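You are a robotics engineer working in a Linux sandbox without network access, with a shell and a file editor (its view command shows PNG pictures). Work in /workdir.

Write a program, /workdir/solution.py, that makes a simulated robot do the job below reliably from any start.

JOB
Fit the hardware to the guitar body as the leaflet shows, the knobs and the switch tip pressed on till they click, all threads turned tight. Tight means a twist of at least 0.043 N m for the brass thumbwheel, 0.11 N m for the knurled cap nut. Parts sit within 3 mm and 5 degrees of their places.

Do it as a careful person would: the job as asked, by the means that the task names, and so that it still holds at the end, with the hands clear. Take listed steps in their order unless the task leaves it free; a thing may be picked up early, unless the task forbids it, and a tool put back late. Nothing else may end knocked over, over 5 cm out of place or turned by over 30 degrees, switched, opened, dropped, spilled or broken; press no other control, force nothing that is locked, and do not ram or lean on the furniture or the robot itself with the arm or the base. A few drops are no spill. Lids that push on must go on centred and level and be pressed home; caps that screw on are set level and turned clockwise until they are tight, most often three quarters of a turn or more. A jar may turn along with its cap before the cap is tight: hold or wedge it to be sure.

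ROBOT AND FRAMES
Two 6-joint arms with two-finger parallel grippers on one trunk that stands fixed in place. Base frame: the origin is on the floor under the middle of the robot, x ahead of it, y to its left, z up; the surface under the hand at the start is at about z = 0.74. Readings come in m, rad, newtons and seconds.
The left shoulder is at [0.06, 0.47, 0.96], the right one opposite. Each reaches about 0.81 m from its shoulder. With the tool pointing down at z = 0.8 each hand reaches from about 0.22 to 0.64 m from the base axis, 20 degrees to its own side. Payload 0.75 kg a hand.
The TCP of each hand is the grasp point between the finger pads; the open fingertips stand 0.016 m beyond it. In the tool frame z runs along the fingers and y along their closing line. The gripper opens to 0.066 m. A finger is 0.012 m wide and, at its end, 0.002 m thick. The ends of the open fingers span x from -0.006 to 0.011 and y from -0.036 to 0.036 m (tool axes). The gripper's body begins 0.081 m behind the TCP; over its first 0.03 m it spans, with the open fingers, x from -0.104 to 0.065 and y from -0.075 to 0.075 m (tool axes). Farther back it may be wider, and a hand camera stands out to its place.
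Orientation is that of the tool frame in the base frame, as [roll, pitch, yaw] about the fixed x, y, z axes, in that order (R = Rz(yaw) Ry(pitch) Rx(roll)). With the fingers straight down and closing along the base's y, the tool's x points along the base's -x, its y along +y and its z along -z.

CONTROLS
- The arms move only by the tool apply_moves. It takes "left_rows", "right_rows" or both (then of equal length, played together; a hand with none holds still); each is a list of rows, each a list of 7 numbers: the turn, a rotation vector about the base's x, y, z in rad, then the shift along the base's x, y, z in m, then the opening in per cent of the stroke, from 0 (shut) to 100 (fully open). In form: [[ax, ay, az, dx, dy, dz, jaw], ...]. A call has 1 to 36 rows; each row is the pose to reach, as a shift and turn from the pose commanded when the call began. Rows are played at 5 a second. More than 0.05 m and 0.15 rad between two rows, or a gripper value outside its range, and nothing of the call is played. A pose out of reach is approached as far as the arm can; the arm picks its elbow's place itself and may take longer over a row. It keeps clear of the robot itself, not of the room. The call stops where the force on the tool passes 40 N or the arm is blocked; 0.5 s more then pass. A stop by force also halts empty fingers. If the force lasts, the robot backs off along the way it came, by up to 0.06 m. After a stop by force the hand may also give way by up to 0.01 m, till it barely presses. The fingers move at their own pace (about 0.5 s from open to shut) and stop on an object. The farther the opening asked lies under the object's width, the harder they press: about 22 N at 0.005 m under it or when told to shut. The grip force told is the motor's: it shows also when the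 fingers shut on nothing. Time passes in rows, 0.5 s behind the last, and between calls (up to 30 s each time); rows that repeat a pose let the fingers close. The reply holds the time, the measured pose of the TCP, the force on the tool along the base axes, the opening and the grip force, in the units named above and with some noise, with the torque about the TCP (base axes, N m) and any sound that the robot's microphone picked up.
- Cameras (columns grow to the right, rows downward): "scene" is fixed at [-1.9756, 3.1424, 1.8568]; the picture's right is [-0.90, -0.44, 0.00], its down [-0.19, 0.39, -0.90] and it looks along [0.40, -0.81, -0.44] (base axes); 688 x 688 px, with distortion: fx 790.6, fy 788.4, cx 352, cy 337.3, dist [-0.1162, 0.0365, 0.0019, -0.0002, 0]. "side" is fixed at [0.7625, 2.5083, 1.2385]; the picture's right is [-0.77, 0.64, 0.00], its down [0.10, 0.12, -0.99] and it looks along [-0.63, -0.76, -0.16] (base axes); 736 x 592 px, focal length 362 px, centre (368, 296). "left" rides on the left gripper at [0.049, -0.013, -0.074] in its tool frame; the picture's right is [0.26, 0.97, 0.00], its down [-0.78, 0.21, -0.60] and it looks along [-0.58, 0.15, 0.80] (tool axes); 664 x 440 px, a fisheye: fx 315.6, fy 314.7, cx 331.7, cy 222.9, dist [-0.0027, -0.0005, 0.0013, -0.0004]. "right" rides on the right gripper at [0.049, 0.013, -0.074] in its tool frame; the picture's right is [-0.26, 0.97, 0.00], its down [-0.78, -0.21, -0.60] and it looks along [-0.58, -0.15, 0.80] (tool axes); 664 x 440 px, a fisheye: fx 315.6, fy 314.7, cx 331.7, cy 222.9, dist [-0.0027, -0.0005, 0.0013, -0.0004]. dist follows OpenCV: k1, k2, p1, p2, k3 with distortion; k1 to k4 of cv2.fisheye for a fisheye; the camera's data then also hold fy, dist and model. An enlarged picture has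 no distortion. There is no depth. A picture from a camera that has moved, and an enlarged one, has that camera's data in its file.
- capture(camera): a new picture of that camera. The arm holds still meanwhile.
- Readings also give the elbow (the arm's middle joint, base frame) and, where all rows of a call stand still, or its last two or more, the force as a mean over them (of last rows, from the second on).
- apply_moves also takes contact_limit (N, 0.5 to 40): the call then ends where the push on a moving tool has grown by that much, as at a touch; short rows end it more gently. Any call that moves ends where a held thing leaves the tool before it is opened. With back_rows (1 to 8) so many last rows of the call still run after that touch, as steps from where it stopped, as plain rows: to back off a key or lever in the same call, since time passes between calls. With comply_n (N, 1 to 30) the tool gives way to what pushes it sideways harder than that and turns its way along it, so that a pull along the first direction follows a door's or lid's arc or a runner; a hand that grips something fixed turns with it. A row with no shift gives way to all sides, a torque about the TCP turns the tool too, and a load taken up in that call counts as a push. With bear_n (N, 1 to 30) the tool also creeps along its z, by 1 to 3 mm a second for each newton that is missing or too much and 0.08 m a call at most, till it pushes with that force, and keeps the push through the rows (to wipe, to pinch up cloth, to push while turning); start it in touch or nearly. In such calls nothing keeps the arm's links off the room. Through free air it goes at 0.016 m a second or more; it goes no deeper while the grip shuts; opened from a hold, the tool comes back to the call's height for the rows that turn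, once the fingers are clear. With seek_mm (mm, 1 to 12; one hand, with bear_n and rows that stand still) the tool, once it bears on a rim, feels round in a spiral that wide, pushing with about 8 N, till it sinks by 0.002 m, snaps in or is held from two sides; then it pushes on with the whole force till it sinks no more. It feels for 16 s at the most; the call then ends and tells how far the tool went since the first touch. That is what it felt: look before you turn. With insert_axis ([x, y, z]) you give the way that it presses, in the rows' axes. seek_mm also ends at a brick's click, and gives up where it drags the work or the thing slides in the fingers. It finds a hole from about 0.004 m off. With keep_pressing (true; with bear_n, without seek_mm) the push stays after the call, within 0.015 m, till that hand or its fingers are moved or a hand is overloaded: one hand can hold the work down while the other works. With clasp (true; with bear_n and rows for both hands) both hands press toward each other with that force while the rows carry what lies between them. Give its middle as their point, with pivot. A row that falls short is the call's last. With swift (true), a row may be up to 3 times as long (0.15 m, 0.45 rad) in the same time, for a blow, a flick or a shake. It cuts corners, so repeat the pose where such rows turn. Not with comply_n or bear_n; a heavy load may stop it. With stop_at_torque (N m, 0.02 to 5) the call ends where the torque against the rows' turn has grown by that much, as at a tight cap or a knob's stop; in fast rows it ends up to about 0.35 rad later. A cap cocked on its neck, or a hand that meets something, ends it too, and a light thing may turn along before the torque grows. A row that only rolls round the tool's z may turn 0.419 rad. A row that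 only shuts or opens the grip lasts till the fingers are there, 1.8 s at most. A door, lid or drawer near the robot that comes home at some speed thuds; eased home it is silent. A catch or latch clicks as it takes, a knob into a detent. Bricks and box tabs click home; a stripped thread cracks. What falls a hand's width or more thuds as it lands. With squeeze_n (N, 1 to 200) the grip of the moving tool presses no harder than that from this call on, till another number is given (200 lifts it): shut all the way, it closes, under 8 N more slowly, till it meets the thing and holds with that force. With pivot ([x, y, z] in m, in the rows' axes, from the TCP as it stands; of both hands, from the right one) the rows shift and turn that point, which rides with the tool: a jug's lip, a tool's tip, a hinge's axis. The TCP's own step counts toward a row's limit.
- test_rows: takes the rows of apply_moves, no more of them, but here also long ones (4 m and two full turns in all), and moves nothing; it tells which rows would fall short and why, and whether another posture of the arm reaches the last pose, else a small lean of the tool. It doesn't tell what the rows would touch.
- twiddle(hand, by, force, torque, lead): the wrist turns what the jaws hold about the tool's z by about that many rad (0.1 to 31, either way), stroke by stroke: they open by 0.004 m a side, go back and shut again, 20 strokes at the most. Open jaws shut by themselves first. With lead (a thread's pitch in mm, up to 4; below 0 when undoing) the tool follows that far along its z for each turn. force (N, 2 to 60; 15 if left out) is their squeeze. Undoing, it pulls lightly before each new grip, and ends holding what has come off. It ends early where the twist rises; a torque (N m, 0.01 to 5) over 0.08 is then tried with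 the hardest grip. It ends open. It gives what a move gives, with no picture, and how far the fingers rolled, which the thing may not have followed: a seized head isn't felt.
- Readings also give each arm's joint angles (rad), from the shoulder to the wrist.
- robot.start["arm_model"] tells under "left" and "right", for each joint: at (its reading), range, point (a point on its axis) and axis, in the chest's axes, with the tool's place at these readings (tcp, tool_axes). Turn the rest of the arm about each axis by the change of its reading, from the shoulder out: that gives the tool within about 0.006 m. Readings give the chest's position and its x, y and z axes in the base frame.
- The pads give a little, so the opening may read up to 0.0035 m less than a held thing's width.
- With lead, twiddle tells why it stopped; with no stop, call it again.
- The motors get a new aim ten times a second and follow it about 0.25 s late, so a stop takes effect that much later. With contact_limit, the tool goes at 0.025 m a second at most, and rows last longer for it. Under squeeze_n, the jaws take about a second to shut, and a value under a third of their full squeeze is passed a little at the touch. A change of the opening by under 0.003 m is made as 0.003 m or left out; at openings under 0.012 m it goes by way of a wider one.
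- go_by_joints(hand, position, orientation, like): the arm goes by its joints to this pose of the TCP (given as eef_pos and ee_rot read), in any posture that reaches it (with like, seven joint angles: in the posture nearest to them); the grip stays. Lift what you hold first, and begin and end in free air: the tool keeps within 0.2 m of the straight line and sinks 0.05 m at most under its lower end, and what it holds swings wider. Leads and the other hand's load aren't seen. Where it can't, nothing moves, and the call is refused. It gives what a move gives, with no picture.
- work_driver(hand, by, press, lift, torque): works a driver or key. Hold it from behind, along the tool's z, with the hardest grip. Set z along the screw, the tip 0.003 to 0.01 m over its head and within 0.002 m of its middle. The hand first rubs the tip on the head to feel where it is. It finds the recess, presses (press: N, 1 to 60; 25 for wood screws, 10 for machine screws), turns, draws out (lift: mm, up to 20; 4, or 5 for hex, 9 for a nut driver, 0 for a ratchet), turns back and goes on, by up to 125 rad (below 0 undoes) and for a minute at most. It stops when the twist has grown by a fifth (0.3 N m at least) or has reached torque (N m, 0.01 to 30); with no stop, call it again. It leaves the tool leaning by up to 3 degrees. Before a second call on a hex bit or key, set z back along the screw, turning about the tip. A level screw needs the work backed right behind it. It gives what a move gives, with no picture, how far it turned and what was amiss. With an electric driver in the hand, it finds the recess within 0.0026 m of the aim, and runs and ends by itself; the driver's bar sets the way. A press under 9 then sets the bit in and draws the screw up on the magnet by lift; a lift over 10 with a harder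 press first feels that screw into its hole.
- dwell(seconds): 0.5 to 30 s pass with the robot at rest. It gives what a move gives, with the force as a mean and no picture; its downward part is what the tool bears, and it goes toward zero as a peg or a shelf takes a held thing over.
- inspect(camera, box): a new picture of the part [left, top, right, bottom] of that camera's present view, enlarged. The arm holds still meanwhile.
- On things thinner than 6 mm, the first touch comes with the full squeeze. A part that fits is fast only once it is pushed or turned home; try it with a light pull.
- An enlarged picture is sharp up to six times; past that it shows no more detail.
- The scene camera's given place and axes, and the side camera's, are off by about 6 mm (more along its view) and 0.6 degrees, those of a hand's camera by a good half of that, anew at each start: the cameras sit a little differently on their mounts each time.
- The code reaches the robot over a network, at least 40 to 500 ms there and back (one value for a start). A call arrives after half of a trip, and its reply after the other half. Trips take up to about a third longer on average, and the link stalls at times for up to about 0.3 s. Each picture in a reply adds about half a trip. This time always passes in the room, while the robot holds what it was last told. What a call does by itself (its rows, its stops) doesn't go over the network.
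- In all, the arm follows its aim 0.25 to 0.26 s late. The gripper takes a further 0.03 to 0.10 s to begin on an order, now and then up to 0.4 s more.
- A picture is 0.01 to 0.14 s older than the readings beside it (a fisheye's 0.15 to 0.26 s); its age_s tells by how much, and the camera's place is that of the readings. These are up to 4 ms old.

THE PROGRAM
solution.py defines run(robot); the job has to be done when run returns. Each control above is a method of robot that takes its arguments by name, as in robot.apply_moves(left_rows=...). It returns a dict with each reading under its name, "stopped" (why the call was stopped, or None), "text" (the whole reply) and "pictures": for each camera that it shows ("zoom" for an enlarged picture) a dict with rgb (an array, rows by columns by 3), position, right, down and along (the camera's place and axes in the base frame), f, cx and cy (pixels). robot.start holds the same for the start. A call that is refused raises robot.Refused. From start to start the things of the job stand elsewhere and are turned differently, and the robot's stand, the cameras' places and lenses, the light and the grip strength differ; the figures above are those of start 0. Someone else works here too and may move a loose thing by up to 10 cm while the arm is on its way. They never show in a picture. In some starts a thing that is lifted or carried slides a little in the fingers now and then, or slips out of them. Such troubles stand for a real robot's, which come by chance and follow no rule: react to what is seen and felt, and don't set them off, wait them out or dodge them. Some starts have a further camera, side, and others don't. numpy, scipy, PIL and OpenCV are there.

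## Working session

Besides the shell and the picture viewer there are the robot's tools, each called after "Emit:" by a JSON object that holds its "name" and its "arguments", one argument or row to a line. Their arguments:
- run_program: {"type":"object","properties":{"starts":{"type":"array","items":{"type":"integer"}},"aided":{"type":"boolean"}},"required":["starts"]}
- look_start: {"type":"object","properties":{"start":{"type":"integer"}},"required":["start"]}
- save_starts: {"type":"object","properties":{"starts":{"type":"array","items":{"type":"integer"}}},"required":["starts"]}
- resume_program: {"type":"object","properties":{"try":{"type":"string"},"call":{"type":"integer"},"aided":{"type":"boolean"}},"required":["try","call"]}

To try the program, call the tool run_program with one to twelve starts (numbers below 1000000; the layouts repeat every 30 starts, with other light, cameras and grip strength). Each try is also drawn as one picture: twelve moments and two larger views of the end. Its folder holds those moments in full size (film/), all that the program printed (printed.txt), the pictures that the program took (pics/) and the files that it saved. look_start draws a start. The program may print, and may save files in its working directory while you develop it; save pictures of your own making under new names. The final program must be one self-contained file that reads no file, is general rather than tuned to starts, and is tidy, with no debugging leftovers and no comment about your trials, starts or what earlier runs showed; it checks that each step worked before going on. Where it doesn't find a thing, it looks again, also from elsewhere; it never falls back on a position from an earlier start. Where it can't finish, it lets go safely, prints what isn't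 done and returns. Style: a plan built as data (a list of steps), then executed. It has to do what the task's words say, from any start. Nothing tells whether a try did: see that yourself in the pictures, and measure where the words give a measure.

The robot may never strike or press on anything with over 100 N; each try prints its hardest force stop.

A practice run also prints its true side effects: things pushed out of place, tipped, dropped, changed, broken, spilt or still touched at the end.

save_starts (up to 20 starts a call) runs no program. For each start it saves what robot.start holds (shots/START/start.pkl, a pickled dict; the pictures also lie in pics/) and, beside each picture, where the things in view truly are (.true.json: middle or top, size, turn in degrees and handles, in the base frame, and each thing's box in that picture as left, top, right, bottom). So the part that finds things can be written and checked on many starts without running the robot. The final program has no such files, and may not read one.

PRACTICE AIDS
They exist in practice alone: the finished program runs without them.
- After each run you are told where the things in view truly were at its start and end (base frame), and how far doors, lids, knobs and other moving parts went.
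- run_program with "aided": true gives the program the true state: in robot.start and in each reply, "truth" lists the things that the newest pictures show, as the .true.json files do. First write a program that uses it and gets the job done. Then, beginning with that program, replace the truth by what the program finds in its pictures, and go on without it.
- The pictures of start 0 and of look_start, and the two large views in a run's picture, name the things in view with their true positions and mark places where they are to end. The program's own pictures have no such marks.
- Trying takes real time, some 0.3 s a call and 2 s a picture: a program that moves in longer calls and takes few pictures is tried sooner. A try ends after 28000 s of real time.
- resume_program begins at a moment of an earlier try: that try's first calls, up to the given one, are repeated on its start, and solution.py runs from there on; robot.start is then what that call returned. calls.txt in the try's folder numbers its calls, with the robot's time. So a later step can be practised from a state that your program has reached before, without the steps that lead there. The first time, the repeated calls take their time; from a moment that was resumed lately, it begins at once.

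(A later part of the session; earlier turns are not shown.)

```bash
cd /workdir; cut -c1-210 runs/018_start1/out.txt | sed -n '14,175p'
```

```text
  77.8 #60  PRINT done: look over the table
  77.8 #60  ==== STEP 1 bring the guitar body within reach
  77.8 #60  study_guitar> 
  90.2 #63    glance_at_guitar [ 0.2 -0.9 -0.1] [-0.2  0.   0. ] place [569.9 -33.6] -0.2 true [568. -32.] 0
  90.2 #63  clear_the_way> 
  90.2 #63    examine> cap nut [ 374.  -192.   746.4] tilt 0 head 0 m0.78 None
  94.5 #66    examine cap nut [ 375.2 -190.1  741.6] tilt 0 head 0 m0.73 | err [ 1.2  0.9 -5.4] ttilt 0 tyaw 99.0
  94.5 #66    restage> 
  94.5 #66      pick> right cap nut lean 22 twist 45 off 0
 103.3 #71        move miss [ 0.8  0.  -0.1] z 774.3 F [-1.9 -1.3  1.6] T [-0.02, 0.08, -0.01] w 32.1  
 104.6 #72        move miss [-0.1  0.2 -1.9] z 756.5 F [-4.  -4.4  8.6] T [-0.2, 0.03, -0.05] w 32.1  
 105.6 #73        move miss [-0.2  0.1 -1.7] z 756.3 F [-3.6 -4.6  7.3] T [-0.19, 0.04, -0.02] w 32.1  
 106.7 #74        move miss [-0.3  0.1 -1.7] z 756.3 F [-5.5 -6.7 11.6] T [-0.33, -0.03, -0.11] w 32.1  
 107.8 #75        move miss [-0.3  0.  -1.7] z 756.3 F [-5.7 -6.3 11.5] T [-0.3, -0.04, -0.11] w 32.1  
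 108.8 #76        move miss [-0.4 -0.1 -1.8] z 756.3 F [-6.9 -9.2 14. ] T [-0.35, -0.03, -0.14] w 32.1  
 110.2 #77        grip 0 -> F [-0.3  0.6  0.9] T [0.0, 0.08, 0.03] w 16.5  
 111.9 #78        move miss [-0.9 -0.9  0.9] z 795.8 F [ 0.  -0.7 -2.7] T [0.03, -0.03, -0.01] w 16.5  
 111.9 #78        look_in_hand> [ 7.2  0.  20.1] rot [ 0.  25.1  0. ] m0.68
 111.9 #79        look_in_hand [ 7.8  0.  14.3] rot [ 0.3 19.3  0. ] m0.85
 111.9 #79      pick True
 111.9 #79      put_down> 
 113.8 #80        move miss [-1.2 -0.1  2.2] z 902.6 F [ 0.6 -0.6 -2.3] T [0.03, -0.03, 0.04] w 16.5  
 117.6 #82        move miss [ 0.2 -0.2 -1.2] z 772.7 F [ 1.  -0.2  1.5] T [-0.03, 0.06, -0.04] w 16.5  
 119.3 #83        move miss [-0.5  0.2 -1.1] z 756.7 F [-3.4  0.1  3.5] T [-0.03, 0.05, -0.03] w 16.5  
 120.2 #84        grip 0 -> F [ 0.   0.4 -1.6] T [0.03, 0.06, -0.03] w 16.5  
 121.4 #85        grip 27 -> F [ 1.8  0.2 -2.1] T [0.01, 0.05, 0.02] w 26.4  
 127.8 #90  glance_at_guitar [ 0.2 -0.3 -0.2] [-0.2 -0.1 -0.1] place [569.9 -33.6] -0.2 true [568. -32.] 0
 132.4 #93  grip 0 -> F [-5.8 -3.5 -0.2] T [0.15, -0.14, -0.05] w 4.2  
 142.1 #96  grip 0 -> F [-0.9  1.5  0.1] T [0.04, 0.13, 0.01] w 4.2  
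 143.3 #97  grip 20 -> F [ 0.4 -0.3 -0.5] T [-0.01, 0.04, 0.01] w 20.4  
 144.8 #98  search_guitar> 
 150.3 #103  study_guitar> 
 164.2 #106    glance_at_guitar [ 0.2 -0.5  0.1] [-0.1 -0.  -0. ] place [393.6 -24.8] 326.5 true [391.2 -23.1] -33
 164.2 #106  PRINT done: bring the guitar body within reach
 164.2 #106  ==== STEP 2 thumbwheel onto the near post
 164.2 #106  fetch> 
 164.2 #106    examine> thumbwheel [ 582.  -332.   753.7] tilt 0 head 0 m0.76 lean 0 twist 0 off 0
 168.6 #109    examine thumbwheel [ 579.2 -330.3  759.8] tilt 0 head 0 m1.08 | err [-1.8 -1.3  0.8] ttilt 0 tyaw 65.0
 168.6 #109    pick> right thumbwheel lean 0 twist 15 off 0
 173.2 #112      move miss [ 0.  -0.1 -0.6] z 791.9 F [0.1 0.3 1.3] T [-0.02, 0.01, -0.02] w 33.0  
 174.4 #113      move miss [ 0.6 -0.   0.1] z 771.7 F [-1.   0.   2.2] T [-0.02, 0.0, 0.06] w 33.0  
 175.9 #114      grip 0 -> F [-2.5  0.   0.3] T [-0.01, -0.03, 0.0] w 18.3  
 177.6 #115      move miss [0.2 0.1 2. ] z 809.8 F [-0.6  0.1 -2.1] T [0.04, -0.03, -0.05] w 18.3  
 177.6 #115      look_in_hand> [ 2.2  0.  16.1] rot [-0.  -0.5  0. ] m1.04
 177.6 #116      look_in_hand [ 2.4  0.1 15.3] rot [ 0.1 -0.9  0. ] m1.03
 177.6 #116    pick True
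 177.6 #116  insert> 
 177.6 #116    line_up> 
 179.2 #117      move miss [1.3 0.2 1.6] z 888.4 F [-0.3 -0.4 -1.2] T [0.05, 0.0, 0.05] w 18.3  
 182.5 #119      move miss [-1.2 -0.6  0.5] z 833.8 F [0.3 0.9 1.4] T [-0.05, 0.06, -0.07] w 18.3  
 182.5 #119      look_in_hand> [ 2.4  0.1 15.3] rot [ 0.1 -0.9  0. ] m1.03
 182.5 #120      look_in_hand [ 2.5  0.1 15.3] rot [ 0.1 -0.2  0. ] m1.11
 182.5 #121      glance_at_guitar [-0.2  0.2  0.2] [-0.1 -0.1 -0. ] place [393.5 -24.5] 326.5 true [391.2 -23.1] -33 held in G [-35.7 -47.1  40.1] tilt 0.4 yaw 75.0 true [-33.2 -46.5  39. ] ttilt 0 tyaw 135
 184.4 #122    move miss [-0.8 -1.  -0.1] z 820.1 F [ 0.9 -0.1  0.9] T [0.0, 0.03, 0.02] w 18.3  
 185.5 #123    move miss [ 1.1 -0.1  1.7] z 818.3 F [ 2.6  2.8 -1.1] T [0.02, -0.03, -0.02] w 18.3  
 186.5 #124    move miss [-0.5 -0.1  1.5] z 818.5 F [ 1.   2.5 -1.7] T [0.02, 0.02, 0.01] w 18.3  
 187.6 #125    move miss [-0.4  0.6  0.6] z 819.4 F [ 2.5  3.  -1.6] T [0.04, 0.01, 0.0] w 18.3  
 188.6 #126    move miss [-0.5  0.1  0.7] z 819.3 F [ 3.8  5.2 -1.4] T [-0.04, 0.0, 0.05] w 18.3  
 189.6 #127    move miss [-0.3  0.4  0.6] z 819.4 F [ 0.  -1.4 -0.7] T [-0.04, 0.0, -0.03] w 18.3  
 191.3 #128    move miss [ 0.8  0.8 -0.1] z 811.1 F [-0.5 -1.6  2.7] T [-0.04, 0.02, -0.04] w 18.3  
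 191.3 #128    depth_in 5.4
 192.9 #129    move miss [ 0.  -0.1 -1.7] z 803.7 F [-0.5 -0.9  1.1] T [-0.06, 0.03, 0.02] w 18.3  
 192.9 #129    depth_in 12.8
 193.9 #130  grip 0 -> F [-0.4 -1.7 -1.3] T [0.03, 0.0, 0.01] w 18.3  
 195.2 #131  grip 28 -> F [ 2.8  4.2 -1. ] T [-0.06, 0.03, -0.02] w 28.2  
 196.6 #132  turn_tight> 
 197.8 #134    glance_at_guitar [-0.  -0.   0.1] [-0.1  0.  -0. ] place [393.5 -24.4] 326.5 true [391.2 -23.1] -33
 199.9 #135    move miss [ 0.4 -0.7 -2.9] z 803.1 F [ 0.6 -0.5  1.5] T [-0.09, 0.02, 0.05] w 31.2  
 202.6 #136    roll to -2.80 at -2.79 z 802.3 F [ 0.5 -0.4 -1.1] T [-0.06, 0.0, -0.02] w 31.2  
 203.6 #137    move miss [ 0.7 -0.3 -2.2] z 802.3 F [-2.8 -3.4  1.3] T [-0.02, 0.05, 0.06] w 31.2  
 204.6 #138    move miss [-0.3 -0.1 -0.8] z 801.0 F [-2.1 -3.   1.3] T [0.04, -0.02, 0.04] w 31.2  
 212.2 #140    roll to 2.80 at 2.79 z 800.5 F [1.6 1.3 0.1] T [0.03, -0.05, 0.08] w 19.5  
 213.2 #141    grip 30 -> F [-0.9  0.8 -0.1] T [0.06, -0.05, -0.04] w 30.3  
 217.1 #142    roll to -2.80 at -2.79 z 800.8 F [ 0.8  0.1 -0.1] T [-0.04, 0.03, -0.02] w 30.3  
 218.1 #143    move miss [-0.1  0.6  0.6] z 799.5 F [-1.9 -3.6  1. ] T [0.03, -0.04, 0.05] w 30.3  
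 225.7 #145    roll to 2.80 at 2.79 z 799.1 F [1.2 2.3 0.4] T [-0.01, -0.03, 0.07] w 18.3  
 226.7 #146    grip 30 -> F [ 2.7  2.3 -1.1] T [-0.03, 0.01, -0.03] w 30.3  
 230.6 #147    roll to -2.80 at -2.78 z 799.3 F [-1.  -2.1 -0.5] T [0.05, -0.03, -0.04] w 30.3  
 231.6 #148    move miss [0.6 0.4 0.1] z 800.0 F [-1.  -0.5 -1.5] T [-0.06, 0.0, 0.05] w 30.3  
 242.8 #150    roll to 2.80 at 2.80 z 799.5 F [ 0.  -0.7 -0.3] T [0.03, -0.01, 0.02] w 18.0  
 243.8 #151    grip 30 -> F [ 1.2  1.3 -0.8] T [-0.01, -0.02, 0.0] w 30.0  
 247.9 #152    roll to -2.80 at -2.78 z 799.7 F [-0.6 -1.  -0.3] T [0.01, -0.05, -0.01] w 30.0  
 249.0 #153    move miss [0.3 1.  0.4] z 799.8 F [-1.  -2.  -0.6] T [0.05, 0.0, 0.05] w 30.0  
 258.4 #155    roll to 2.80 at 2.80 z 799.3 F [-0.8 -1.3 -0.1] T [0.05, -0.05, 0.04] w 18.0  
 259.5 #156    grip 30 -> F [ 1.8  0.9 -0.7] T [-0.04, 0.01, 0.04] w 30.0  
 263.6 #157    roll to -2.80 at -2.78 z 799.9 F [ 0.8 -0.2 -0.3] T [0.03, -0.01, -0.03] w 30.0  
 264.7 #158    move miss [-0.6  0.6  0.1] z 800.1 F [-2.4 -4.  -0.1] T [0.0, 0.03, 0.05] w 30.0  
 273.4 #160    roll to 2.80 at 1.07 z 800.0 F [-0.5 -0.6  0.4] T [-0.03, 0.02, -0.11] w 18.3 stopped in row 20 (right hand): the torque grew by the amount asked; the commanded pose is now the measured one 
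 274.6 #161    grip 30 -> F [ 0.3 -0.1  0.6] T [-0.07, 0.02, -0.06] w 30.3  
 276.4 #162    roll to 0.00 at -0.00 z 799.9 F [ 0.6  1.4 -0.5] T [-0.04, 0.0, -0.02] w 30.3  
 277.4 #163    move miss [-1.2 -0.6  0.3] z 799.9 F [-0.1 -0.7  0.8] T [-0.02, 0.04, -0.02] w 30.3  
 278.5 #164    move miss [ 0.  -0.5  0.2] z 800.0 F [-1.1 -1.8 -0.8] T [0.05, -0.06, 0.03] w 30.3  
 282.4 #166    roll to 2.80 at 0.27 z 799.8 F [-0.3  0.8 -0.6] T [-0.04, 0.03, -0.16] w 18.3 stopped in row 8 (right hand): the torque grew by the amount asked; the commanded pose is now the measured one 
 283.6 #167    grip 30 -> F [-0.8 -0.4 -0.4] T [0.0, 0.04, -0.06] w 30.3  
 285.1 #168    move miss [0.9 0.6 3.4] z 824.4 F [ 0.1  0.1 -1.2] T [0.08, 0.04, -0.07] w 30.3  
 285.1 #168  turn_tight True
 286.1 #170  glance_at_guitar [-0.4 -0.2  0. ] [-0.   0.1  0.1] place [393.4 -24.5] 326.6 true [391.2 -24.1] -33
 286.1 #171  look_at_seat off [-0.1 -0.6  0.3] tilt 0.1 m0.89 | true off [2.1 0.4] foot 2 tilt 0
 286.1 #171  PRINT done: thumbwheel onto the near post
 286.1 #171  ==== STEP 3 thumbwheel onto the far post
 286.1 #171  fetch> 
 286.1 #171    examine> thumbwheel [ 602.  -290.   753.7] tilt 0 head 0 m0.75 lean 0 twist 0 off 0
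 292.2 #175    examine thumbwheel [ 597.4 -289.8  759.9] tilt 1 head 0 m1.03 | err [-1.6 -0.8  0.9] ttilt 0 tyaw 65.0
 292.2 #175    pick> right thumbwheel lean 0 twist 15 off 0
 300.5 #178      move miss [-0.2 -0.3  1.2] z 790.9 F [ 6.7  1.8 -0.9] T [-0.03, 0.02, -0.05] w 33.0  
 301.7 #179      move miss [ 1.1 -0.1  1. ] z 771.5 F [-1.8 -0.3  1.7] T [-0.02, 0.02, -0.05] w 33.0  
 302.8 #180      move miss [-0.5  0.   1.1] z 771.5 F [ 8.5  2.2 -2.4] T [0.01, 0.06, 0.01] w 33.0  
 303.8 #181      move miss [-0.4 -0.3  0.9] z 771.6 F [ 1.6  0.5 -1.6] T [0.03, -0.04, 0.01] w 33.0  
 304.9 #182      move miss [0.2 1.  0.5] z 772.0 F [-3.1 -1.5 -0.6] T [-0.01, -0.02, 0.03] w 33.0  
 306.3 #183      grip 0 -> F [-4.3 -1.9  0. ] T [-0.01, -0.02, 0.01] w 18.3  
 307.9 #184      move miss [0.9 0.1 2.7] z 811.2 F [-0.7  0.  -2.7] T [0.04, -0.03, -0.04] w 18.3  
 307.9 #184      look_in_hand> [ 2.4 -0.  17.4] rot [-0.   0.3  0. ] m1.03
 307.9 #185      look_in_hand [ 2.1 -0.  16.1] rot [ 0.4 -1.2  0. ] m1.03
 307.9 #185    pick True
 307.9 #185  insert> 
 307.9 #185    line_up> 
 309.6 #186      move miss [1.6 0.6 0.3] z 889.7 F [ 2.5  0.6 -2.4] T [-0.01, 0.01, -0.02] w 18.3  
 312.5 #188      move miss [-0.3 -0.2 -0.4] z 835.5 F [ 0.  -0.1  1.3] T [-0.01, 0.03, -0.03] w 18.3  
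 312.5 #188      look_in_hand> [ 2.1 -0.  16.1] rot [ 0.4 -1.2  0. ] m1.03
 312.5 #189      look_in_hand [ 2.3  0.  16.1] rot [ 0.5 -0.2  0. ] m1.16
 312.5 #190      glance_at_guitar [-0.1 -0.2  0.2] [-0.1  0.1  0.1] place [393.4 -24.5] 326.6 true [391.2 -24.1] -33 held in G [ 36.8 -47.6  40.8] tilt 0.7 yaw 59.9 true [ 39.7 -46.8  41. ] ttilt 1 tyaw 122
 314.5 #191    move miss [0.8 0.1 0.2] z 820.7 F [0.3 0.2 1.4] T [-0.02, -0.02, -0.06] w 18.3  
 315.6 #192    move miss [-0.4  0.2  1. ] z 819.9 F [-0.8 -0.8  0.4] T [0.0, 0.06, -0.01] w 18.3  
 317.2 #193    move miss [ 0.  -0.  -0.3] z 812.2 F [ 0.2 -0.2  1.4] T [-0.09, 0.06, 0.03] w 18.3  
 317.2 #193    depth_in 5.2
 318.9 #194    move miss [ 0.2  0.6 -0.1] z 803.1 F [-0.4 -0.7  5.4] T [-0.05, 0.1, -0.04] w 18.3  
 318.9 #194    depth_in 14.4
 319.7 #195  grip 0 -> F [-1.8 -1.1 -5.1] T [0.07, -0.12, 0.0] w 18.3  
 321.0 #196  grip 28 -> F [-2.1 -2.3 -0.1] T [0.05, -0.1, -0.02] w 28.2  
 322.4 #197  turn_tight> 
 323.6 #199    glance_at_guitar [-0.  -0.3 -0.3] [-0.1  0.1  0.1] place [393.5 -24.6] 326.7 true [391.2 -24.1] -33
 325.6 #200    move miss [-0.1 -2.2 -0.6] z 800.4 F [1.1 0.7 0.8] T [0.01, 0.04, -0.05] w 31.2  
 328.4 #201    roll to -2.80 at -2.79 z 798.6 F [-0.8 -1.2 -1. ] T [0.01, -0.01, -0.05] w 31.2  
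 329.4 #202    move miss [0.  0.4 0.8] z 799.0 F [ 1.6  2.1 -2.3] T [0.04, 0.02, -0.01] w 31.2  
 338.1 #204    roll to 2.80 at 2.79 z 798.6 F [-0.1  0.   0. ] T [0.09, -0.03, 0.02] w 19.2  
 339.2 #205    grip 30 -> F [-0.5 -0.9 -0.3] T [0.05, -0.01, -0.01] w 30.3  
 343.2 #206    roll to -2.80 at -2.79 z 799.1 F [-0.6  0.6  0.3] T [-0.05, 0.05, -0.01] w 30.3  
 344.3 #207    move miss [-0.3 -0.5  0.1] z 799.7 F [ 3.2  4.1 -1.6] T [-0.09, 0.01, 0.0] w 30.3  
 351.8 #209    roll to 2.80 at 2.80 z 799.2 F [ 2.5  1.9 -0.2] T [0.0, 0.06, 0.03] w 18.0  
 352.9 #210    grip 30 -> F [-0.1  0.  -0.5] T [-0.01, 0.05, 0.0] w 30.0  
 357.1 #211    roll to -2.80 at -2.79 z 800.0 F [-0.4  0.4  0. ] T [0.03, -0.03, 0.0] w 30.0  
 358.2 #212    move miss [-0.1 -0.9 -0.3] z 800.1 F [ 2.8  3.7 -0.5] T [-0.04, 0.03, 0.03] w 30.0  
 365.7 #214    roll to 2.80 at 2.80 z 799.6 F [-0.4 -0.9  0. ] T [0.03, 0.04, 0.04] w 18.0  
 366.7 #215    grip 30 -> F [-0.3 -1.9 -0.1] T [-0.05, 0.01, 0.04] w 30.0  
 370.8 #216    roll to -2.80 at -2.78 z 800.2 F [ 1.9  2.2 -1.7] T [0.02, -0.06, -0.02] w 30.0  
 371.8 #217    move miss [-0.1 -0.6  0.2] z 799.6 F [ 3.6  4.2 -1.7] T [0.05, 0.02, 0.05] w 30.0  
 379.4 #219    roll to 2.80 at 2.79 z 799.1 F [2.  1.3 0.1] T [-0.02, 0.07, 0.05] w 18.3  
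 380.4 #220    grip 30 -> F [2.8 1.8 0.1] T [-0.04, 0.04, 0.03] w 30.3  
 384.3 #221    roll to -2.80 at -2.78 z 799.7 F [-0.6  0.8 -0.3] T [-0.01, -0.03, -0.02] w 30.3  
 385.3 #222    move miss [ 0.3  0.4 -0.2] z 800.0 F [ 0.4 -1.  -0.4] T [-0.05, 0.0, 0.02] w 30.3  
 394.2 #224    roll to 2.80 at 1.14 z 799.6 F [0.9 0.2 2.1] T [0.0, -0.03, -0.1] w 18.3 stopped in row 21 (right hand): the torque grew by the amount asked; the commanded pose is now the measured one 
 395.4 #225    grip 30 -> F [ 1.4  1.1 -0.5] T [0.0, 0.03, -0.01] w 30.0  
 397.0 #226    roll to 0.00 at 0.01 z 798.9 F [ 2.6  3.3 -0.1] T [-0.03, -0.03, -0.02] w 30.0  
 398.1 #227    move miss [-0.1  0.2  0.9] z 798.9 F [-0.8 -2.3  0.1] T [0.01, -0.03, -0.01] w 30.0  
 402.7 #229    roll to 2.80 at 0.34 z 799.0 F [2.  1.8 0.8] T [-0.11, 0.02, -0.12] w 18.0 stopped in row 8 (right hand): the torque grew by the amount asked; the commanded pose is now the measured one 
 404.0 #230    grip 30 -> F [ 0.1  0.1 -0.1] T [0.0, 0.0, -0.03] w 30.0  
 405.4 #231    move miss [1.7 1.3 2.3] z 824.7 F [-0.8  0.4 -1.6] T [0.03, -0.07, -0.07] w 30.0  
 405.4 #231  turn_tight True
 406.4 #233  glance_at_guitar [-0.3 -0.1 -0.2] [-0.   0.1  0. ] place [393.3 -24.6] 326.7 true [391.2 -24.1] -33
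 406.4 #234  look_at_seat off [-0.1 -0.4  0.3] tilt 0.5 m1.03 | true off [ 2.4 -0.2] foot 2 tilt 0
 406.4 #234  PRINT done: thumbwheel onto the far post
 406.4 #234  ==== STEP 4 bridge onto the posts
```

View /workdir/runs/018_start1/film.png

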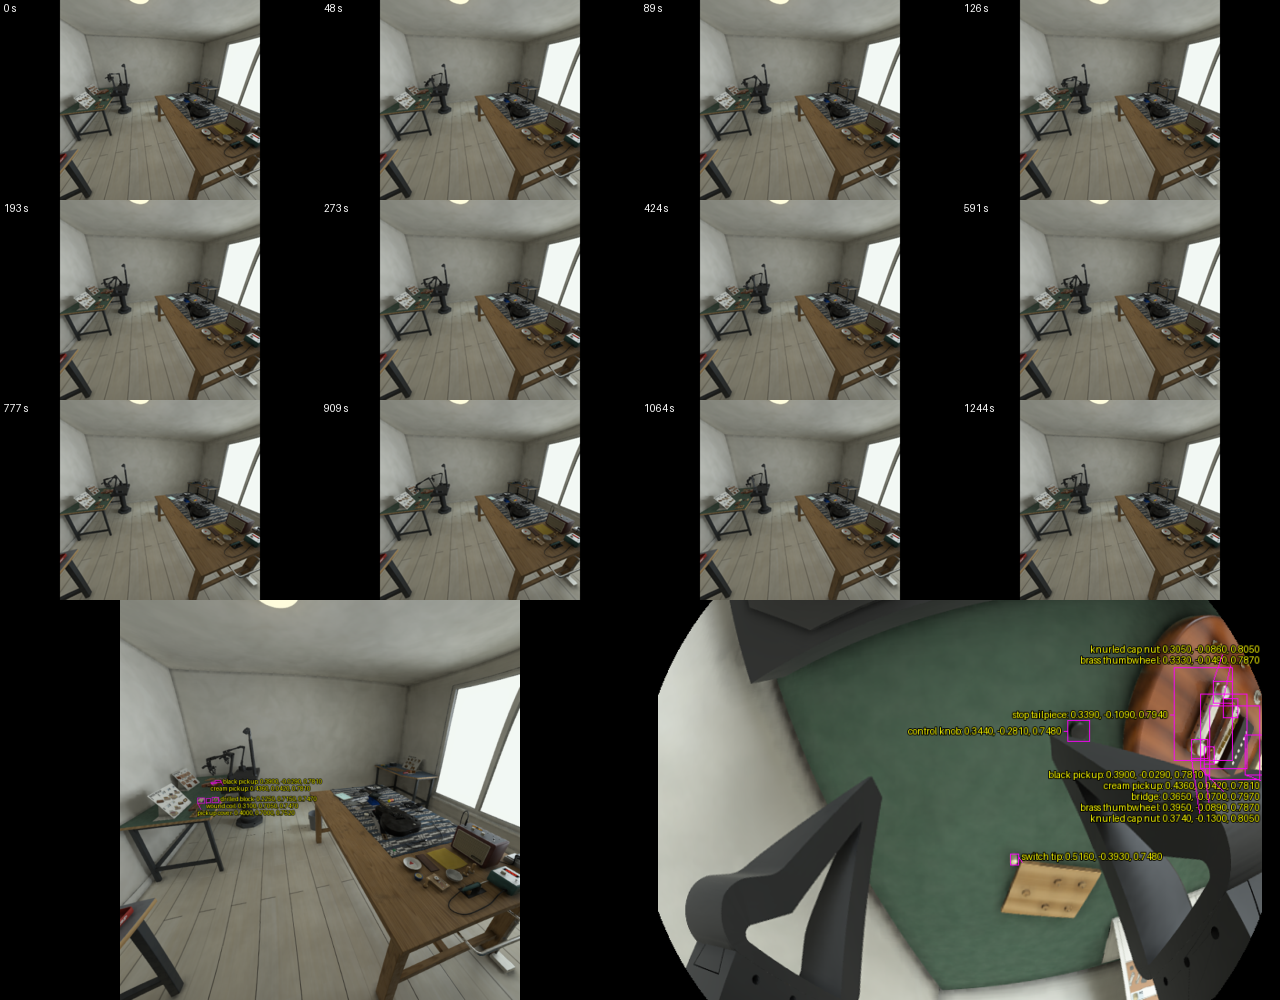

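```bash
cd /workdir; cut -c1-200 runs/018_start1/out.txt | sed -n '176,400p' | grep -v -e 'grip [0-9][0-9] ' -e 'look_in_hand>' -e 'line_up>' -e 'fetch>' -e 'pick True' -e 'roll to -2.80' | sed 's/ T \[[^]]*\] w [0-9.]*  $//; s/stopped in row.*torque grew.*/TQ/' | awk 'NR<=175'; cat /tmp/fake.txt
```

```text
 406.4 #234    examine> bridge [306.  320.  744.5] tilt 0 head 48 m0.82 lean 8 twist 0 off 0
 414.9 #239    examine bridge [307.8 321.2 745.1] tilt 1 head 50 m1.42 | err [ 2.8 -1.8 -1.9] ttilt 0 tyaw -40.0
 414.9 #239    pick> left bridge lean 8 twist 0 off 0
 417.9 #240      move miss [ 0.7 -1.1  2.3] z 775.5 F [-2.1  1.   1.6]
 419.1 #241      move miss [-0.   0.3  0.3] z 757.8 F [ 0.4 -0.9  1.8]
 420.6 #242      grip 0 -> F [-0.1  0.5  0.5]
 422.2 #243      move miss [-1.3  1.5 -2. ] z 799.8 F [ 0.8 -0.3 -3.2]
 422.2 #244      look_in_hand [ 3.7 -0.1 16.5] rot [0.1 7.8 0. ] m1.09
 422.2 #244  insert> 
 424.3 #245      move miss [-1.1 -0.4 -1.1] z 892.9 F [-0.1 -0.7 -2.7]
 428.6 #247      move miss [ 0.8  0.5 -1.7] z 837.7 F [ 0.1  0.3 -0.7]
 428.6 #248      look_in_hand [ 4.2 -0.1 16. ] rot [-0.1  8.3  0. ] m1.21
 428.6 #249      glance_at_guitar [-0.2 -0.4  0.2] [ 0.1 -0.  -0.1] place [393. -25.] 326.7 true [391.2 -24.1] -33 held in G [ -0.8 -47.6  43.5] tilt 0.6 yaw 0.2 true [  2.  -47.5  45. ] ttilt 0 tyaw 
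 430.7 #250    move miss [-0.7 -1.1  2.1] z 819.1 F [ 4.7 -9.1 -1.3]
 431.8 #251    move miss [-0.5 -0.9  1.7] z 819.5 F [ 1.6 -2.8 -2.8]
 432.8 #252    move miss [-0.4 -0.4  1.1] z 820.1 F [ 0.   1.4 -0.7]
 433.9 #253    move miss [-0.8  0.4  0.9] z 820.3 F [ 3.2 -6.2 -0.8]
 434.9 #254    move miss [0.6 0.1 1.1] z 820.1 F [ 1.1 -1.9 -1. ]
 435.9 #255    move miss [-0.2 -0.5 -2.4] z 823.6 F [-0.9  2.8 -0.7]
 437.8 #256    move miss [ 0.6 -0.5  1.1] z 811.1 F [0.5 1.  0.6]
 437.8 #256    depth_in 6.6
 439.1 #257    move miss [-0.4  0.3 -1.7] z 807.9 F [-1.8  2.4  1.3]
 439.1 #257    depth_in 9.8
 439.9 #258  grip 0 -> F [-2.3  5.5 -1.1]
 443.7 #262  glance_at_guitar [-0.1 -0.  -0.3] [0.1 0.  0. ] place [392.9 -25.1] 326.7 true [391.2 -24.1] -33
 443.7 #263  look_at_seat off [ 0.3 -0.4  0.5] tilt 0.4 m1.25 | true off [3.4 0.2] foot 9 tilt 0
 443.7 #263  PRINT done: bridge onto the posts
 443.7 #263  ==== STEP 5 tailpiece onto the studs
 443.7 #263    examine> tailpiece [602.  324.  745.9] tilt 0 head 12 m0.89 lean 22 twist 0 off 0
 450.3 #267    examine tailpiece [601.9 325.  745.6] tilt 1 head 14 m1.32 | err [ 0.9 -2.  -1.4] ttilt 0 tyaw -76.0
 450.3 #267    pick> left tailpiece lean 15 twist 0 off 0
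 455.1 #270      move miss [-0.4  0.6 -0. ] z 778.7 F [-4.7  1.8  1. ]
 456.4 #271      move miss [-0.3 -1.  -0.5] z 759.5 F [0.6 0.2 0.1]
 457.8 #272      grip 0 -> F [ 0.9 -1.  -0.1]
 459.5 #273      move miss [ 0.7 -0.4  2.9] z 796.1 F [ 0.4 -0.6 -3.2]
 459.5 #274      look_in_hand [ 5.  -0.2 18.5] rot [ 0.3 15.6  0. ] m1.27
 459.5 #274  insert> 
 461.1 #275      move miss [-0.6 -0.5  2.9] z 894.2 F [ 0.9  0.2 -3.3]
 464.3 #277      move miss [ 0.7 -0.   1.4] z 841.8 F [-0.4 -1.1  0.3]
 464.3 #278      look_in_hand [ 5.  -0.2 18.5] rot [ 0.4 15.6  0. ] m1.25
 464.3 #279      glance_at_guitar [-0.3 -0.  -0. ] [ 0.1  0.  -0. ] place [392.9 -25.1] 326.6 true [391.2 -24.1] -33 held in G [ -0.3 -94.   46.6] tilt 0.1 yaw 0.1 true [  2.3 -93.8  48. ] ttilt 0 tya
 466.3 #280    move miss [ 0.3 -0.7  2. ] z 826.6 F [-1.1  1.5 -0.2]
 467.3 #281    move miss [ 0.2 -0.1  2.1] z 826.5 F [ 3.  -7.3 -2.4]
 468.4 #282    move miss [-0.5 -1.   2.5] z 826.1 F [-1.3  2.2 -0.7]
 469.4 #283    move miss [-0.  -1.3 -0.1] z 828.7 F [-2.7  4.2 -1.4]
 470.5 #284    move miss [-0.5  0.5  0.2] z 828.4 F [ 3.  -5.3 -0.9]
 471.5 #285    move miss [-0.2 -0.2  1. ] z 827.6 F [-0.7 -0.4 -1.9]
 473.2 #286    move miss [ 0.5 -0.7  0.2] z 819.4 F [-1.9  3.2  0.5]
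 473.2 #286    depth_in 5.7
 475.0 #287    move miss [ 0.2  0.3 -1. ] z 805.6 F [ 0.1 -0.8  3.4]
 475.0 #287    depth_in 19.5
 475.9 #288  grip 0 -> F [-2.8  7.7 -0.1]
 479.6 #292  glance_at_guitar [-0.2  0.1 -0.3] [-0.1 -0.   0.1] place [392.9 -25.1] 326.7 true [391.2 -24.1] -33
 479.6 #293  look_at_seat off [-0.2 -0.5 -0.1] tilt 0.8 m0.78 | true off [ 2.8 -0.6] foot 5 tilt 0
 479.6 #293  PRINT done: tailpiece onto the studs
 479.6 #293  ==== STEP 6 cap nut onto the near stud
 479.6 #293    examine> cap nut [ 430.6 -400.2  750.7] tilt 38 head 0 m0.85 None
 487.9 #298    examine cap nut [ 423.6 -401.8  745.9] tilt 0 head 0 m0.78 | err [-0.4 -0.8 -1.1] ttilt 0 tyaw 60.0
 487.9 #298    pick> right cap nut lean 0 twist 15 off 0
 493.5 #301      move miss [0.3 0.4 1.6] z 774.6 F [-0.6  0.5  1.4]
 494.7 #302      move miss [-1.1 -0.2  0.7] z 755.9 F [ 1.  -0.3  1.3]
 496.1 #303      grip 0 -> F [ 0.  -0.6 -0.3]
 497.8 #304      move miss [-0.5 -0.5 -0.9] z 797.1 F [ 0.3  1.  -3.5]
 497.8 #305      look_in_hand [ 2.5 -0.1 15.9] rot [-0.1  0.6  0. ] m0.94
 497.8 #305  start_thread> 
 499.4 #306      move miss [-1.4 -0.3  0.9] z 889.1 F [-0.7 -0.3 -2.7]
 502.4 #308      move miss [ 0.9 -0.1  0.5] z 839.4 F [0.6 0.9 1.5]
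 502.4 #309      look_in_hand [ 2.6 -0.  15.5] rot [-0.2 -0.1  0. ] m0.94
 502.4 #310      glance_at_guitar [ 0.  -0.3  0.5] [-0. -0. -0.] place [392.9 -25.2] 326.6 true [391.2 -24.1] -33 held in G [-42.  -94.2  47.8] tilt 0.3 yaw 75.2 true [-39.6 -93.6  48. ] ttilt 0 tyaw 
 507.1 #312    move miss [ 0.3 -0.1  0.3] z 825.2 F [1.5 0.5 1.7]
 508.8 #313    move miss [-0.3 -0.4 -3.7] z 820.2 F [-1.8 -4.2 10.2]
 512.9 #314    rub [1.  1.5] off [0.4 0.4 3.7] F [-6.  -7.8  8.2]
 518.5 #315    roll to 2.80 at 2.79 z 819.5 F [-4.  -6.3  8. ]
 519.9 #316    move miss [1.2 2.3 6.6] z 819.9 F [  1.2   1.8 -16.5]
 520.8 #317  grip 0 -> F [ 1.4  2.1 -4.3]
 523.6 #319  turn_tight> 
 524.7 #320    move miss [-0.1 -0.   0.1] z 890.0 F [-0.8  0.5 -1.9]
 528.8 #322    move miss [-0.4  0.3  0.1] z 846.4 F [-0.1 -0.3  1.5]
 528.8 #323    glance_at_guitar [-1.  -1.2  0.1] [-0.1  0.   0.2] place [392.8 -25.8] 326.8 true [389.2 -26.1] -33
 530.6 #324    move miss [-0.5 -0.7 -0.4] z 819.1 F [1.  1.  0.4]
 534.5 #326    move miss [-0.7 -1.5 -1.6] z 820.3 F [ 1.6  4.  -2. ]
 535.5 #327    move miss [0.7 0.5 0.2] z 818.5 F [0.8 0.5 1.8]
 543.2 #329    roll to 2.80 at 2.80 z 817.2 F [-1.2 -2.4  0.5]
 549.2 #332    move miss [-1.  -0.2 -0. ] z 818.7 F [ 2.6  4.1 -1.3]
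 557.9 #334    roll to 2.80 at 2.79 z 817.8 F [ 1.7  2.1 -0.2]
 564.1 #337    move miss [-1.2  0.6  0.3] z 818.3 F [ 0.5  1.  -0.8]
 565.2 #338    move miss [0.4 1.  0. ] z 818.6 F [-0.9 -1.5 -1.4]
 577.9 #340    roll to 2.80 at 2.78 z 817.7 F [-0.3 -0.7  0.2]
 583.9 #343    move miss [-0.4  0.6  0.1] z 818.6 F [ 1.2  0.7 -0.6]
 591.5 #345    roll to 2.80 at 2.79 z 817.9 F [-0.6 -2.7 -0.5]
 597.4 #348    move miss [-0.6 -0.4  0.1] z 818.6 F [ 1.4  2.1 -1.1]
 605.0 #350    roll to 2.80 at 2.79 z 817.7 F [ 1.3 -0.1 -0.1]
 610.9 #353    move miss [0.9 0.2 0.5] z 818.2 F [ 0.3  0.5 -1.3]
 618.4 #355    roll to 2.80 at 2.36 z 818.0 F [-0.3 -0.4  0. ] T [0.01, 0.0, -0.06] w 16.5 TQ
 621.8 #357    roll to 0.00 at 0.01 z 817.1 F [ 2.3  2.9 -0.3]
 622.9 #358    move miss [-0.5  0.8  1.4] z 817.2 F [ 0.4  1.  -0.7]
 623.9 #359    move miss [-0.8  0.4  1.3] z 817.3 F [ 0.   0.2 -0.6]
 625.0 #360    move miss [0.9 0.2 1.3] z 817.4 F [ 0.3  0.2 -1.5]
 626.0 #361    move miss [-0.5  0.9  1.1] z 817.5 F [-0.1 -0.5 -1.5]
 632.6 #363    roll to 2.80 at 0.76 z 818.1 F [ 0.4 -0.6  2.9] T [-0.04, 0.07, -0.05] w 16.5 TQ
 635.5 #365    roll to 0.00 at -0.00 z 817.6 F [-0.9 -0.8  0.3]
 636.5 #366    move miss [-0.3  0.1 -0.1] z 818.8 F [-1.6 -3.8 -0.2]
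 639.9 #368    roll to 2.80 at 0.13 z 818.8 F [0.8 1.2 1.1] T [-0.04, 0.07, -0.11] w 16.8 TQ
 642.6 #370    move miss [0.6 0.2 2.9] z 843.8 F [-0.4 -0.8 -2.4]
 642.6 #370  turn_tight True
 643.6 #372  glance_at_guitar [-1.4 -1.4  0. ] [-0.   0.1  0.2] place [392.4 -26.4] 327.0 true [388.5 -27.3] -32
 643.6 #373  look_at_seat off [-0.  -0.1  0.3] tilt 1.8 m0.93 | true off [1.7 1.3] foot 16 tilt 0
 643.6 #373  PRINT done: cap nut onto the near stud
 643.6 #373  ==== STEP 7 cap nut onto the far stud
 643.6 #373    examine> cap nut [ 474.  -454.   746.4] tilt 0 head 0 m0.79 lean 0 twist 0 off 0
 650.0 #377    examine cap nut [ 474.8 -453.6  746. ] tilt 0 head 0 m0.87 | err [-0.2 -1.6 -1. ] ttilt 0 tyaw -74.0
 650.0 #377    pick> right cap nut lean 0 twist 0 off 0
 654.2 #378      move miss [2.1 0.3 0.4] z 775.9 F [-2.4 -0.5  1.6]
 655.5 #379      move miss [-1.1 -1.3  0. ] z 756.6 F [-2.5 -0.6  0.8]
 656.5 #380      move miss [ 0.2  0.  -0. ] z 756.6 F [ 3.7  0.1 -2.2]
 658.0 #381      grip 0 -> F [ 1.5  0.7 -0.5]
 659.6 #382      move miss [ 0.5 -0.7 -0.7] z 797.4 F [ 0.   0.  -2.9]
 659.6 #383      look_in_hand [ 0.8 -0.  16.6] rot [-0.1  0.3  0. ] m0.94
 659.6 #383  start_thread> 
 661.2 #384      move miss [ 0.9 -0.3  0.7] z 889.3 F [-0.5 -0.7 -2.3]
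 664.2 #386      move miss [-0.4 -0.5 -0. ] z 840.6 F [0.4 0.1 1.2]
 664.2 #387      look_in_hand [ 0.8 -0.  16.5] rot [-0.1  0.5  0. ] m0.94
 664.2 #388      glance_at_guitar [-0.7 -0.9 -0.1] [-0.1  0.   0.3] place [392.2 -26.8] 327.0 true [388.5 -27.3] -32 held in G [ 40.5 -92.   48.5] tilt 0.3 yaw 74.6 true [ 42.3 -91.2  48. ] ttilt 0 ty
 668.8 #390    move miss [-0.7 -0.3  0.3] z 825.8 F [0.4 0.9 1. ]
 669.8 #391    move miss [-0.2 -0.1 -0.8] z 826.9 F [ 3.4  3.3 -2.1]
 671.5 #392    move miss [-0.9 -0.4 -3.9] z 820.9 F [-0.2 -0.1 11.3]
 675.6 #393    rub [1.  1.5] off [0.9 0.4 3.8] F [-4.9 -6.5  7.3]
 681.1 #394    roll to 2.80 at 2.79 z 820.0 F [-0.2 -1.6  1.7]
 682.5 #395    move miss [1.8 1.  6.6] z 820.5 F [  1.5   1.9 -13.5]
 683.5 #396  grip 0 -> F [ 1.8  1.6 -2.6]
 686.1 #398  turn_tight> 
 687.2 #399    move miss [0.1 0.1 0.5] z 889.5 F [-0.7  0.2 -2.9]
 691.3 #401    move miss [-1.3 -0.4 -0.8] z 847.3 F [ 0.5 -0.4  1.4]
 691.3 #402    glance_at_guitar [-1.1 -1.1 -0.8] [-0.2  0.2  0.1] place [391.9 -27.2] 327.0 true [388.2 -28.1] -33
 693.1 #403    move miss [-0.6 -0.4  0. ] z 818.1 F [0.2 0.5 1.6]
 696.8 #405    move miss [-0.1  0.4 -0.2] z 818.4 F [ 1.9  2.7 -2.2]
 704.4 #407    roll to 2.80 at 2.80 z 816.7 F [ 0.8 -0.9  0.3]
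 710.3 #410    move miss [ 0.5 -0.4 -0.2] z 818.4 F [ 1.6  1.8 -0.9]
 717.8 #412    roll to 2.80 at 2.79 z 817.5 F [ 0.4 -0.3  0.5]
 723.8 #415    move miss [ 0.7 -0.2  0.1] z 818.1 F [-2.  -0.2 -0.2]
 731.3 #417    roll to 2.80 at 2.80 z 817.4 F [ 0.8  0.2 -0.4]
 737.3 #420    move miss [0.4 0.3 0.4] z 817.7 F [-0.8 -1.5 -0.1]
 744.8 #422    roll to 2.80 at 2.79 z 817.0 F [ 0.3  0.6 -0.8]
 751.1 #425    move miss [-1.2 -0.7  0.5] z 817.7 F [ 0.8  0.7 -0.7]
 752.1 #426    move miss [-0.1 -0.   0.5] z 817.6 F [-0.9 -0.2 -1.7]
 762.4 #428    roll to 2.80 at 2.79 z 817.1 F [ 0.7  0.  -0.5]
 768.4 #431    move miss [ 0.6 -0.1  0.4] z 817.8 F [ 1.7  1.7 -1.6]
 776.6 #433    roll to 2.80 at 2.14 z 817.7 F [0.  0.1 1. ] T [0.03, -0.06, -0.06] w 16.8 TQ
 780.1 #435    roll to 0.00 at 0.01 z 816.5 F [ 1.8  0.7 -1. ]
 781.2 #436    move miss [-1.  -0.5  1.4] z 816.7 F [ 1.2  1.2 -1.4]
 782.2 #437    move miss [-1.5  0.   1.4] z 816.8 F [ 1.4  1.3 -0.7]
 783.2 #438    move miss [-0.9  0.3  1.4] z 816.7 F [ 1.  -0.5  0.4]
 784.3 #439    move miss [0.1 0.9 1.2] z 816.9 F [-0.9 -2.2 -1.5]
 788.7 #441    roll to 2.80 at 0.24 z 817.4 F [-0.9 -0.5  0.2] T [0.09, -0.09, -0.11] w 16.5 TQ
 791.4 #443    move miss [1.4 1.4 2.3] z 842.9 F [-0.7  0.7 -1.8]
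 791.4 #443  turn_tight True
 792.4 #445  glance_at_guitar [-1.1 -0.4 -0.1] [-0.1  0.1  0.2] place [391.5 -27.3] 327.0 true [388.2 -28.1] -33
 792.4 #446  look_at_seat off [ 0.5 -0.3 -0.8] tilt 0.6 m0.85 | true off [2.6 0.8] foot 16 tilt 0
 792.4 #446  PRINT done: cap nut onto the far stud
 792.4 #446  ==== STEP 8 cream pickup into the neck cavity
 792.4 #446    examine> cream pickup [288.  200.  752.5] tilt 0 head 102 m0.87 lean 0 twist 180 off 0
 800.6 #451    examine cream pickup [289.3 198.6 753.5] tilt 0 head 102 m1.12 | err [ 2.3 -1.4  0.5] ttilt 0 tyaw 12.0
 800.6 #451    pick> left cream pickup lean 0 twist 180 off 0
 803.8 #452      move miss [ 0.7 -0.8  0.2] z 789.8 F [-2.   2.   1.1]
 805.0 #453      move miss [ 0.1 -0.3  0.5] z 770.0 F [ 0.2 -0.7  1.6]
 806.5 #454      grip 0 -> F [-0.6 -0.7 -0.1]
 808.1 #455      move miss [ 0.2  0.4 -0.7] z 810.7 F [ 0.7 -0.4 -3.7]
 808.1 #456      look_in_hand [ 2.8 -0.1 28.9] rot [ 0.5 -0.1  0. ] m1.28
 808.1 #456  insert> 
0 t779 n424 cpu48 yaw-40 put knob 374,-392; put bridge 422,408 || []
1 t742 n404 cpu42 yaw-32 put cap nut 430,-400 || []
2 t376 n203 cpu49 yaw-32 put knob 374,-400; put tailpiece 704,432 drop 185 || ["tailpiece onto the studs: the left hand can't reach a pose", "tailpiece onto the studs: the left hand can't reach a pose", "tailpiece onto the studs: the left hand can't reach a pose", "tailpiece onto the studs: the left hand can't reach a pose"]
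3 t787 n427 cpu47 yaw-32 put knob 430,-444 tilt 90; put knob 430,-444 || []
4 t1559 n917 cpu92 yaw-32 put black pickup 416,348; put cap nut 454,-450; put cap nut 454,-450 tilt 90; put cap nut 454,-450 tilt 90; put cap nut 454,-450 tilt 90; put cap nut 454,-450 tilt 90; put cap nut 454,-450 tilt 90; put cap nut 454,-450 tilt 90; put cap nut 454,-450 tilt 90; put cap nut 454,-450 tilt 90; put cap nut 454,-450 tilt 90; put cap nut 454,-450 tilt 90; put cap nut 454,-450 tilt 90; put cap nut 454,-450 tilt 90; put cap nut 454,-450 tilt 90; put cap nut 454,-450 tilt 90; put cap nut 454,-450 tilt 90; pu || ["cap nut onto the far stud: the cap nut can't be picked up", "cap nut onto the far stud: the cap nut can't be picked up", "cap nut onto the far stud: the cap nut can't be picked up", "cap nut onto the far stud: the cap nut can't be picked up"]
5 t791 n433 cpu43 yaw-40 put cap nut 392,-392; put black pickup 444,474; put cap nut 392,-392 || []
6 t720 n390 cpu25 yaw-32  || []
7 t839 n460 cpu62 yaw-32 put cream pickup 466,448; put black pickup 512,340; put tailpiece 372,352; put switch tip 430,-400 || []
8 t1487 n886 cpu169 yaw-32 put knob 386,-408; put bridge 396,354; put tailpiece 390,350; put cap nut 374,-344 tilt 90; put cap nut 374,-344 tilt 90; put cap nut 374,-344 tilt 90; put cap nut 374,-344 tilt 90; put cap nut 374,-344 tilt 90; put cap nut 374,-344 tilt 90; put cap nut 374,-344 tilt 90; put cap nut 374,-344 tilt 90; put cap nut 374,-344 tilt 90; put cap nut 374,-344 tilt 90; put cap nut 374,-344 tilt 90; put cap nut 374,-344 tilt 90; put cap nut 374,-344 tilt 90; put cap nut 374,-344 tilt 90; put cap nut 374,-3 || ["cap nut onto the near stud: the cap nut can't be picked up", "cap nut onto the near stud: the cap nut can't be picked up", "cap nut onto the near stud: the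 cap nut can't be picked up", "cap nut onto the near stud: the cap nut can't be picked up"]
9 t719 n390 cpu33 yaw-32  || []
10 t1438 n857 cpu132 yaw-32 put cream pickup 392,408; put cap nut 416,-412 tilt 90; put cap nut 416,-412 tilt 90; put cap nut 416,-412 tilt 90; put cap nut 416,-412 tilt 90; put cap nut 416,-412 tilt 90; put cap nut 416,-412 tilt 90; put cap nut 416,-412 tilt 90; put cap nut 416,-412 tilt 90; put cap nut 416,-412 tilt 90; put cap nut 416,-412 tilt 90; put cap nut 416,-412 tilt 90; put cap nut 416,-412 tilt 90; put cap nut 416,-412 tilt 90; put cap nut 416,-412 tilt 90; put cap nut 416,-412 tilt 90; put cap nut 416,-412 til || ["cap nut onto the near stud: the cap nut can't be picked up", "cap nut onto the near stud: the cap nut can't be picked up", "cap nut onto the near stud: the cap nut can't be picked up", "cap nut onto the near stud: the cap nut can't be picked up"]
11 t1744 n1020 cpu146 yaw-32 put cap nut 428,-402; put switch tip 430,-400 tilt 90; put switch tip 430,-400 tilt 90; put switch tip 430,-400 tilt 90; put switch tip 430,-400 tilt 90; put switch tip 430,-400 tilt 90; put switch tip 430,-400 tilt 90; put switch tip 430,-400 tilt 90; put switch tip 430,-400 tilt 90; put switch tip 430,-400 tilt 90; put switch tip 430,-400 tilt 90; put switch tip 430,-400 tilt 90; put switch tip 430,-400 tilt 90; put switch tip 430,-400 tilt 90; put switch tip 430,-400 tilt 90; put switch tip 4 || ["switch tip onto the lever: the switch tip can't be picked up", "switch tip onto the lever: the switch tip can't be picked up", "switch tip onto the lever: the switch tip can't be picked up", "switch tip onto the lever: the switch tip can't be picked up"]
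12 t817 n445 cpu56 yaw-32 put cap nut 458,-432; put knob 414,-414 tilt 90; put knob 414,-414 || []
13 t772 n421 cpu51 yaw-32 put cap nut 408,-406; put bridge 430,430 || []
14 t794 n435 cpu83 yaw-32 put cap nut 430,-472; put knob 336,-390; put tailpiece 430,400 || []
15 t764 n418 cpu46 yaw-32 put bridge 444,466; put cap nut 420,-402 || []
16 t799 n437 cpu52 yaw-32 put knob 388,-442; put black pickup 370,434; put cap nut 362,-380 || []
17 t783 n427 cpu47 yaw-32 put cream pickup 430,400; put cap nut 444,-448 || []
18 t1737 n1018 cpu192 yaw-40 put cream pickup 422,404; put tailpiece 410,292; put knob 390,-402 tilt 90; put knob 390,-402 tilt 90; put knob 390,-402 tilt 90; put knob 390,-402 tilt 90; put knob 390,-402 tilt 90; put knob 390,-402 tilt 90; put knob 390,-402 tilt 90; put knob 390,-402 tilt 90; put knob 390,-402 tilt 90; put knob 390,-402 tilt 90; put knob 390,-402 tilt 90; put knob 390,-402 tilt 90; put knob 390,-402 tilt 90; put knob 390,-402 tilt 90; put knob 390,-402 tilt 90; put knob 390,-402 tilt 90; put knob 390,-402 t || ["knob onto the second shaft: the knob can't be picked up", "knob onto the second shaft: the knob can't be picked up", "knob onto the second shaft: the knob can't be picked up", "knob onto the second shaft: the knob can't be picked up"]
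19 t751 n408 cpu39 yaw-32 put knob 406,-412 || []
20 t1205 n712 cpu145 yaw-32 put knob 426,-432; put black pickup 430,400; put tailpiece 356,300; put bridge 472,500; put bridge 472,500; put bridge 472,500; put bridge 472,500; put bridge 472,500; put bridge 472,500; put bridge 472,500; put bridge 472,500; put bridge 472,500; put bridge 472,500; put bridge 472,500; put bridge 472,500; put bridge 472,500; put bridge 472,500; put bridge 472,500; put bridge 472,500; put bridge 472,500; put bridge 472,500; put bridge 472,500; put bridge 472,500; put bridge 472,500; put bridge 4 || ["bridge onto the posts: the bridge can't be picked up", "bridge onto the posts: the bridge can't be picked up", "bridge onto the posts: the bridge can't be picked up", "bridge onto the posts: the bridge can't be picked up"]
21 t949 n522 cpu73 yaw-44 put knob 394,-400; put knob 398,-332; put black pickup 430,400; put cap nut 396,-466 tilt 90; put cap nut 396,-466; put cap nut 396,-466 tilt 90; put cap nut 396,-466 || []
22 t829 n454 cpu49 yaw-32 put cap nut 406,-454; put cap nut 406,-454; put knob 404,-456 tilt 90; put knob 404,-456 || []
23 t843 n462 cpu52 yaw-32 put cap nut 430,-456; put switch tip 374,-434 tilt 90; put switch tip 430,-454 tilt 90; put switch tip 430,-454 || []
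24 t829 n452 cpu51 yaw-32 put cap nut 430,-472; put switch tip 430,-470 tilt 90; put switch tip 430,-470 || []
25 t791 n433 cpu74 yaw-32 put cap nut 406,-430; put tailpiece 430,400; put cap nut 406,-430 || []
26 t349 n189 cpu20 yaw-32  || ['bridge onto the posts: the bridge lies out of reach', 'bridge onto the posts: the bridge lies out of reach', 'bridge onto the posts: the bridge lies out of reach', 'bridge onto the posts: the bridge lies out of reach']
27 t796 n433 cpu51 yaw-32 put cap nut 430,-478; put tailpiece 394,406 || []
28 t772 n419 cpu56 yaw-32 put black pickup 442,354 || []
29 t416 n231 cpu42 yaw-32 put cap nut 378,-368; put knob 430,-488 || ['tailpiece onto the studs: the tailpiece lies out of reach', 'tailpiece onto the studs: the tailpiece lies out of reach', 'tailpiece onto the studs: the tailpiece lies out of reach', 'tailpiece onto the studs: the tailpiece lies out of reach']
```

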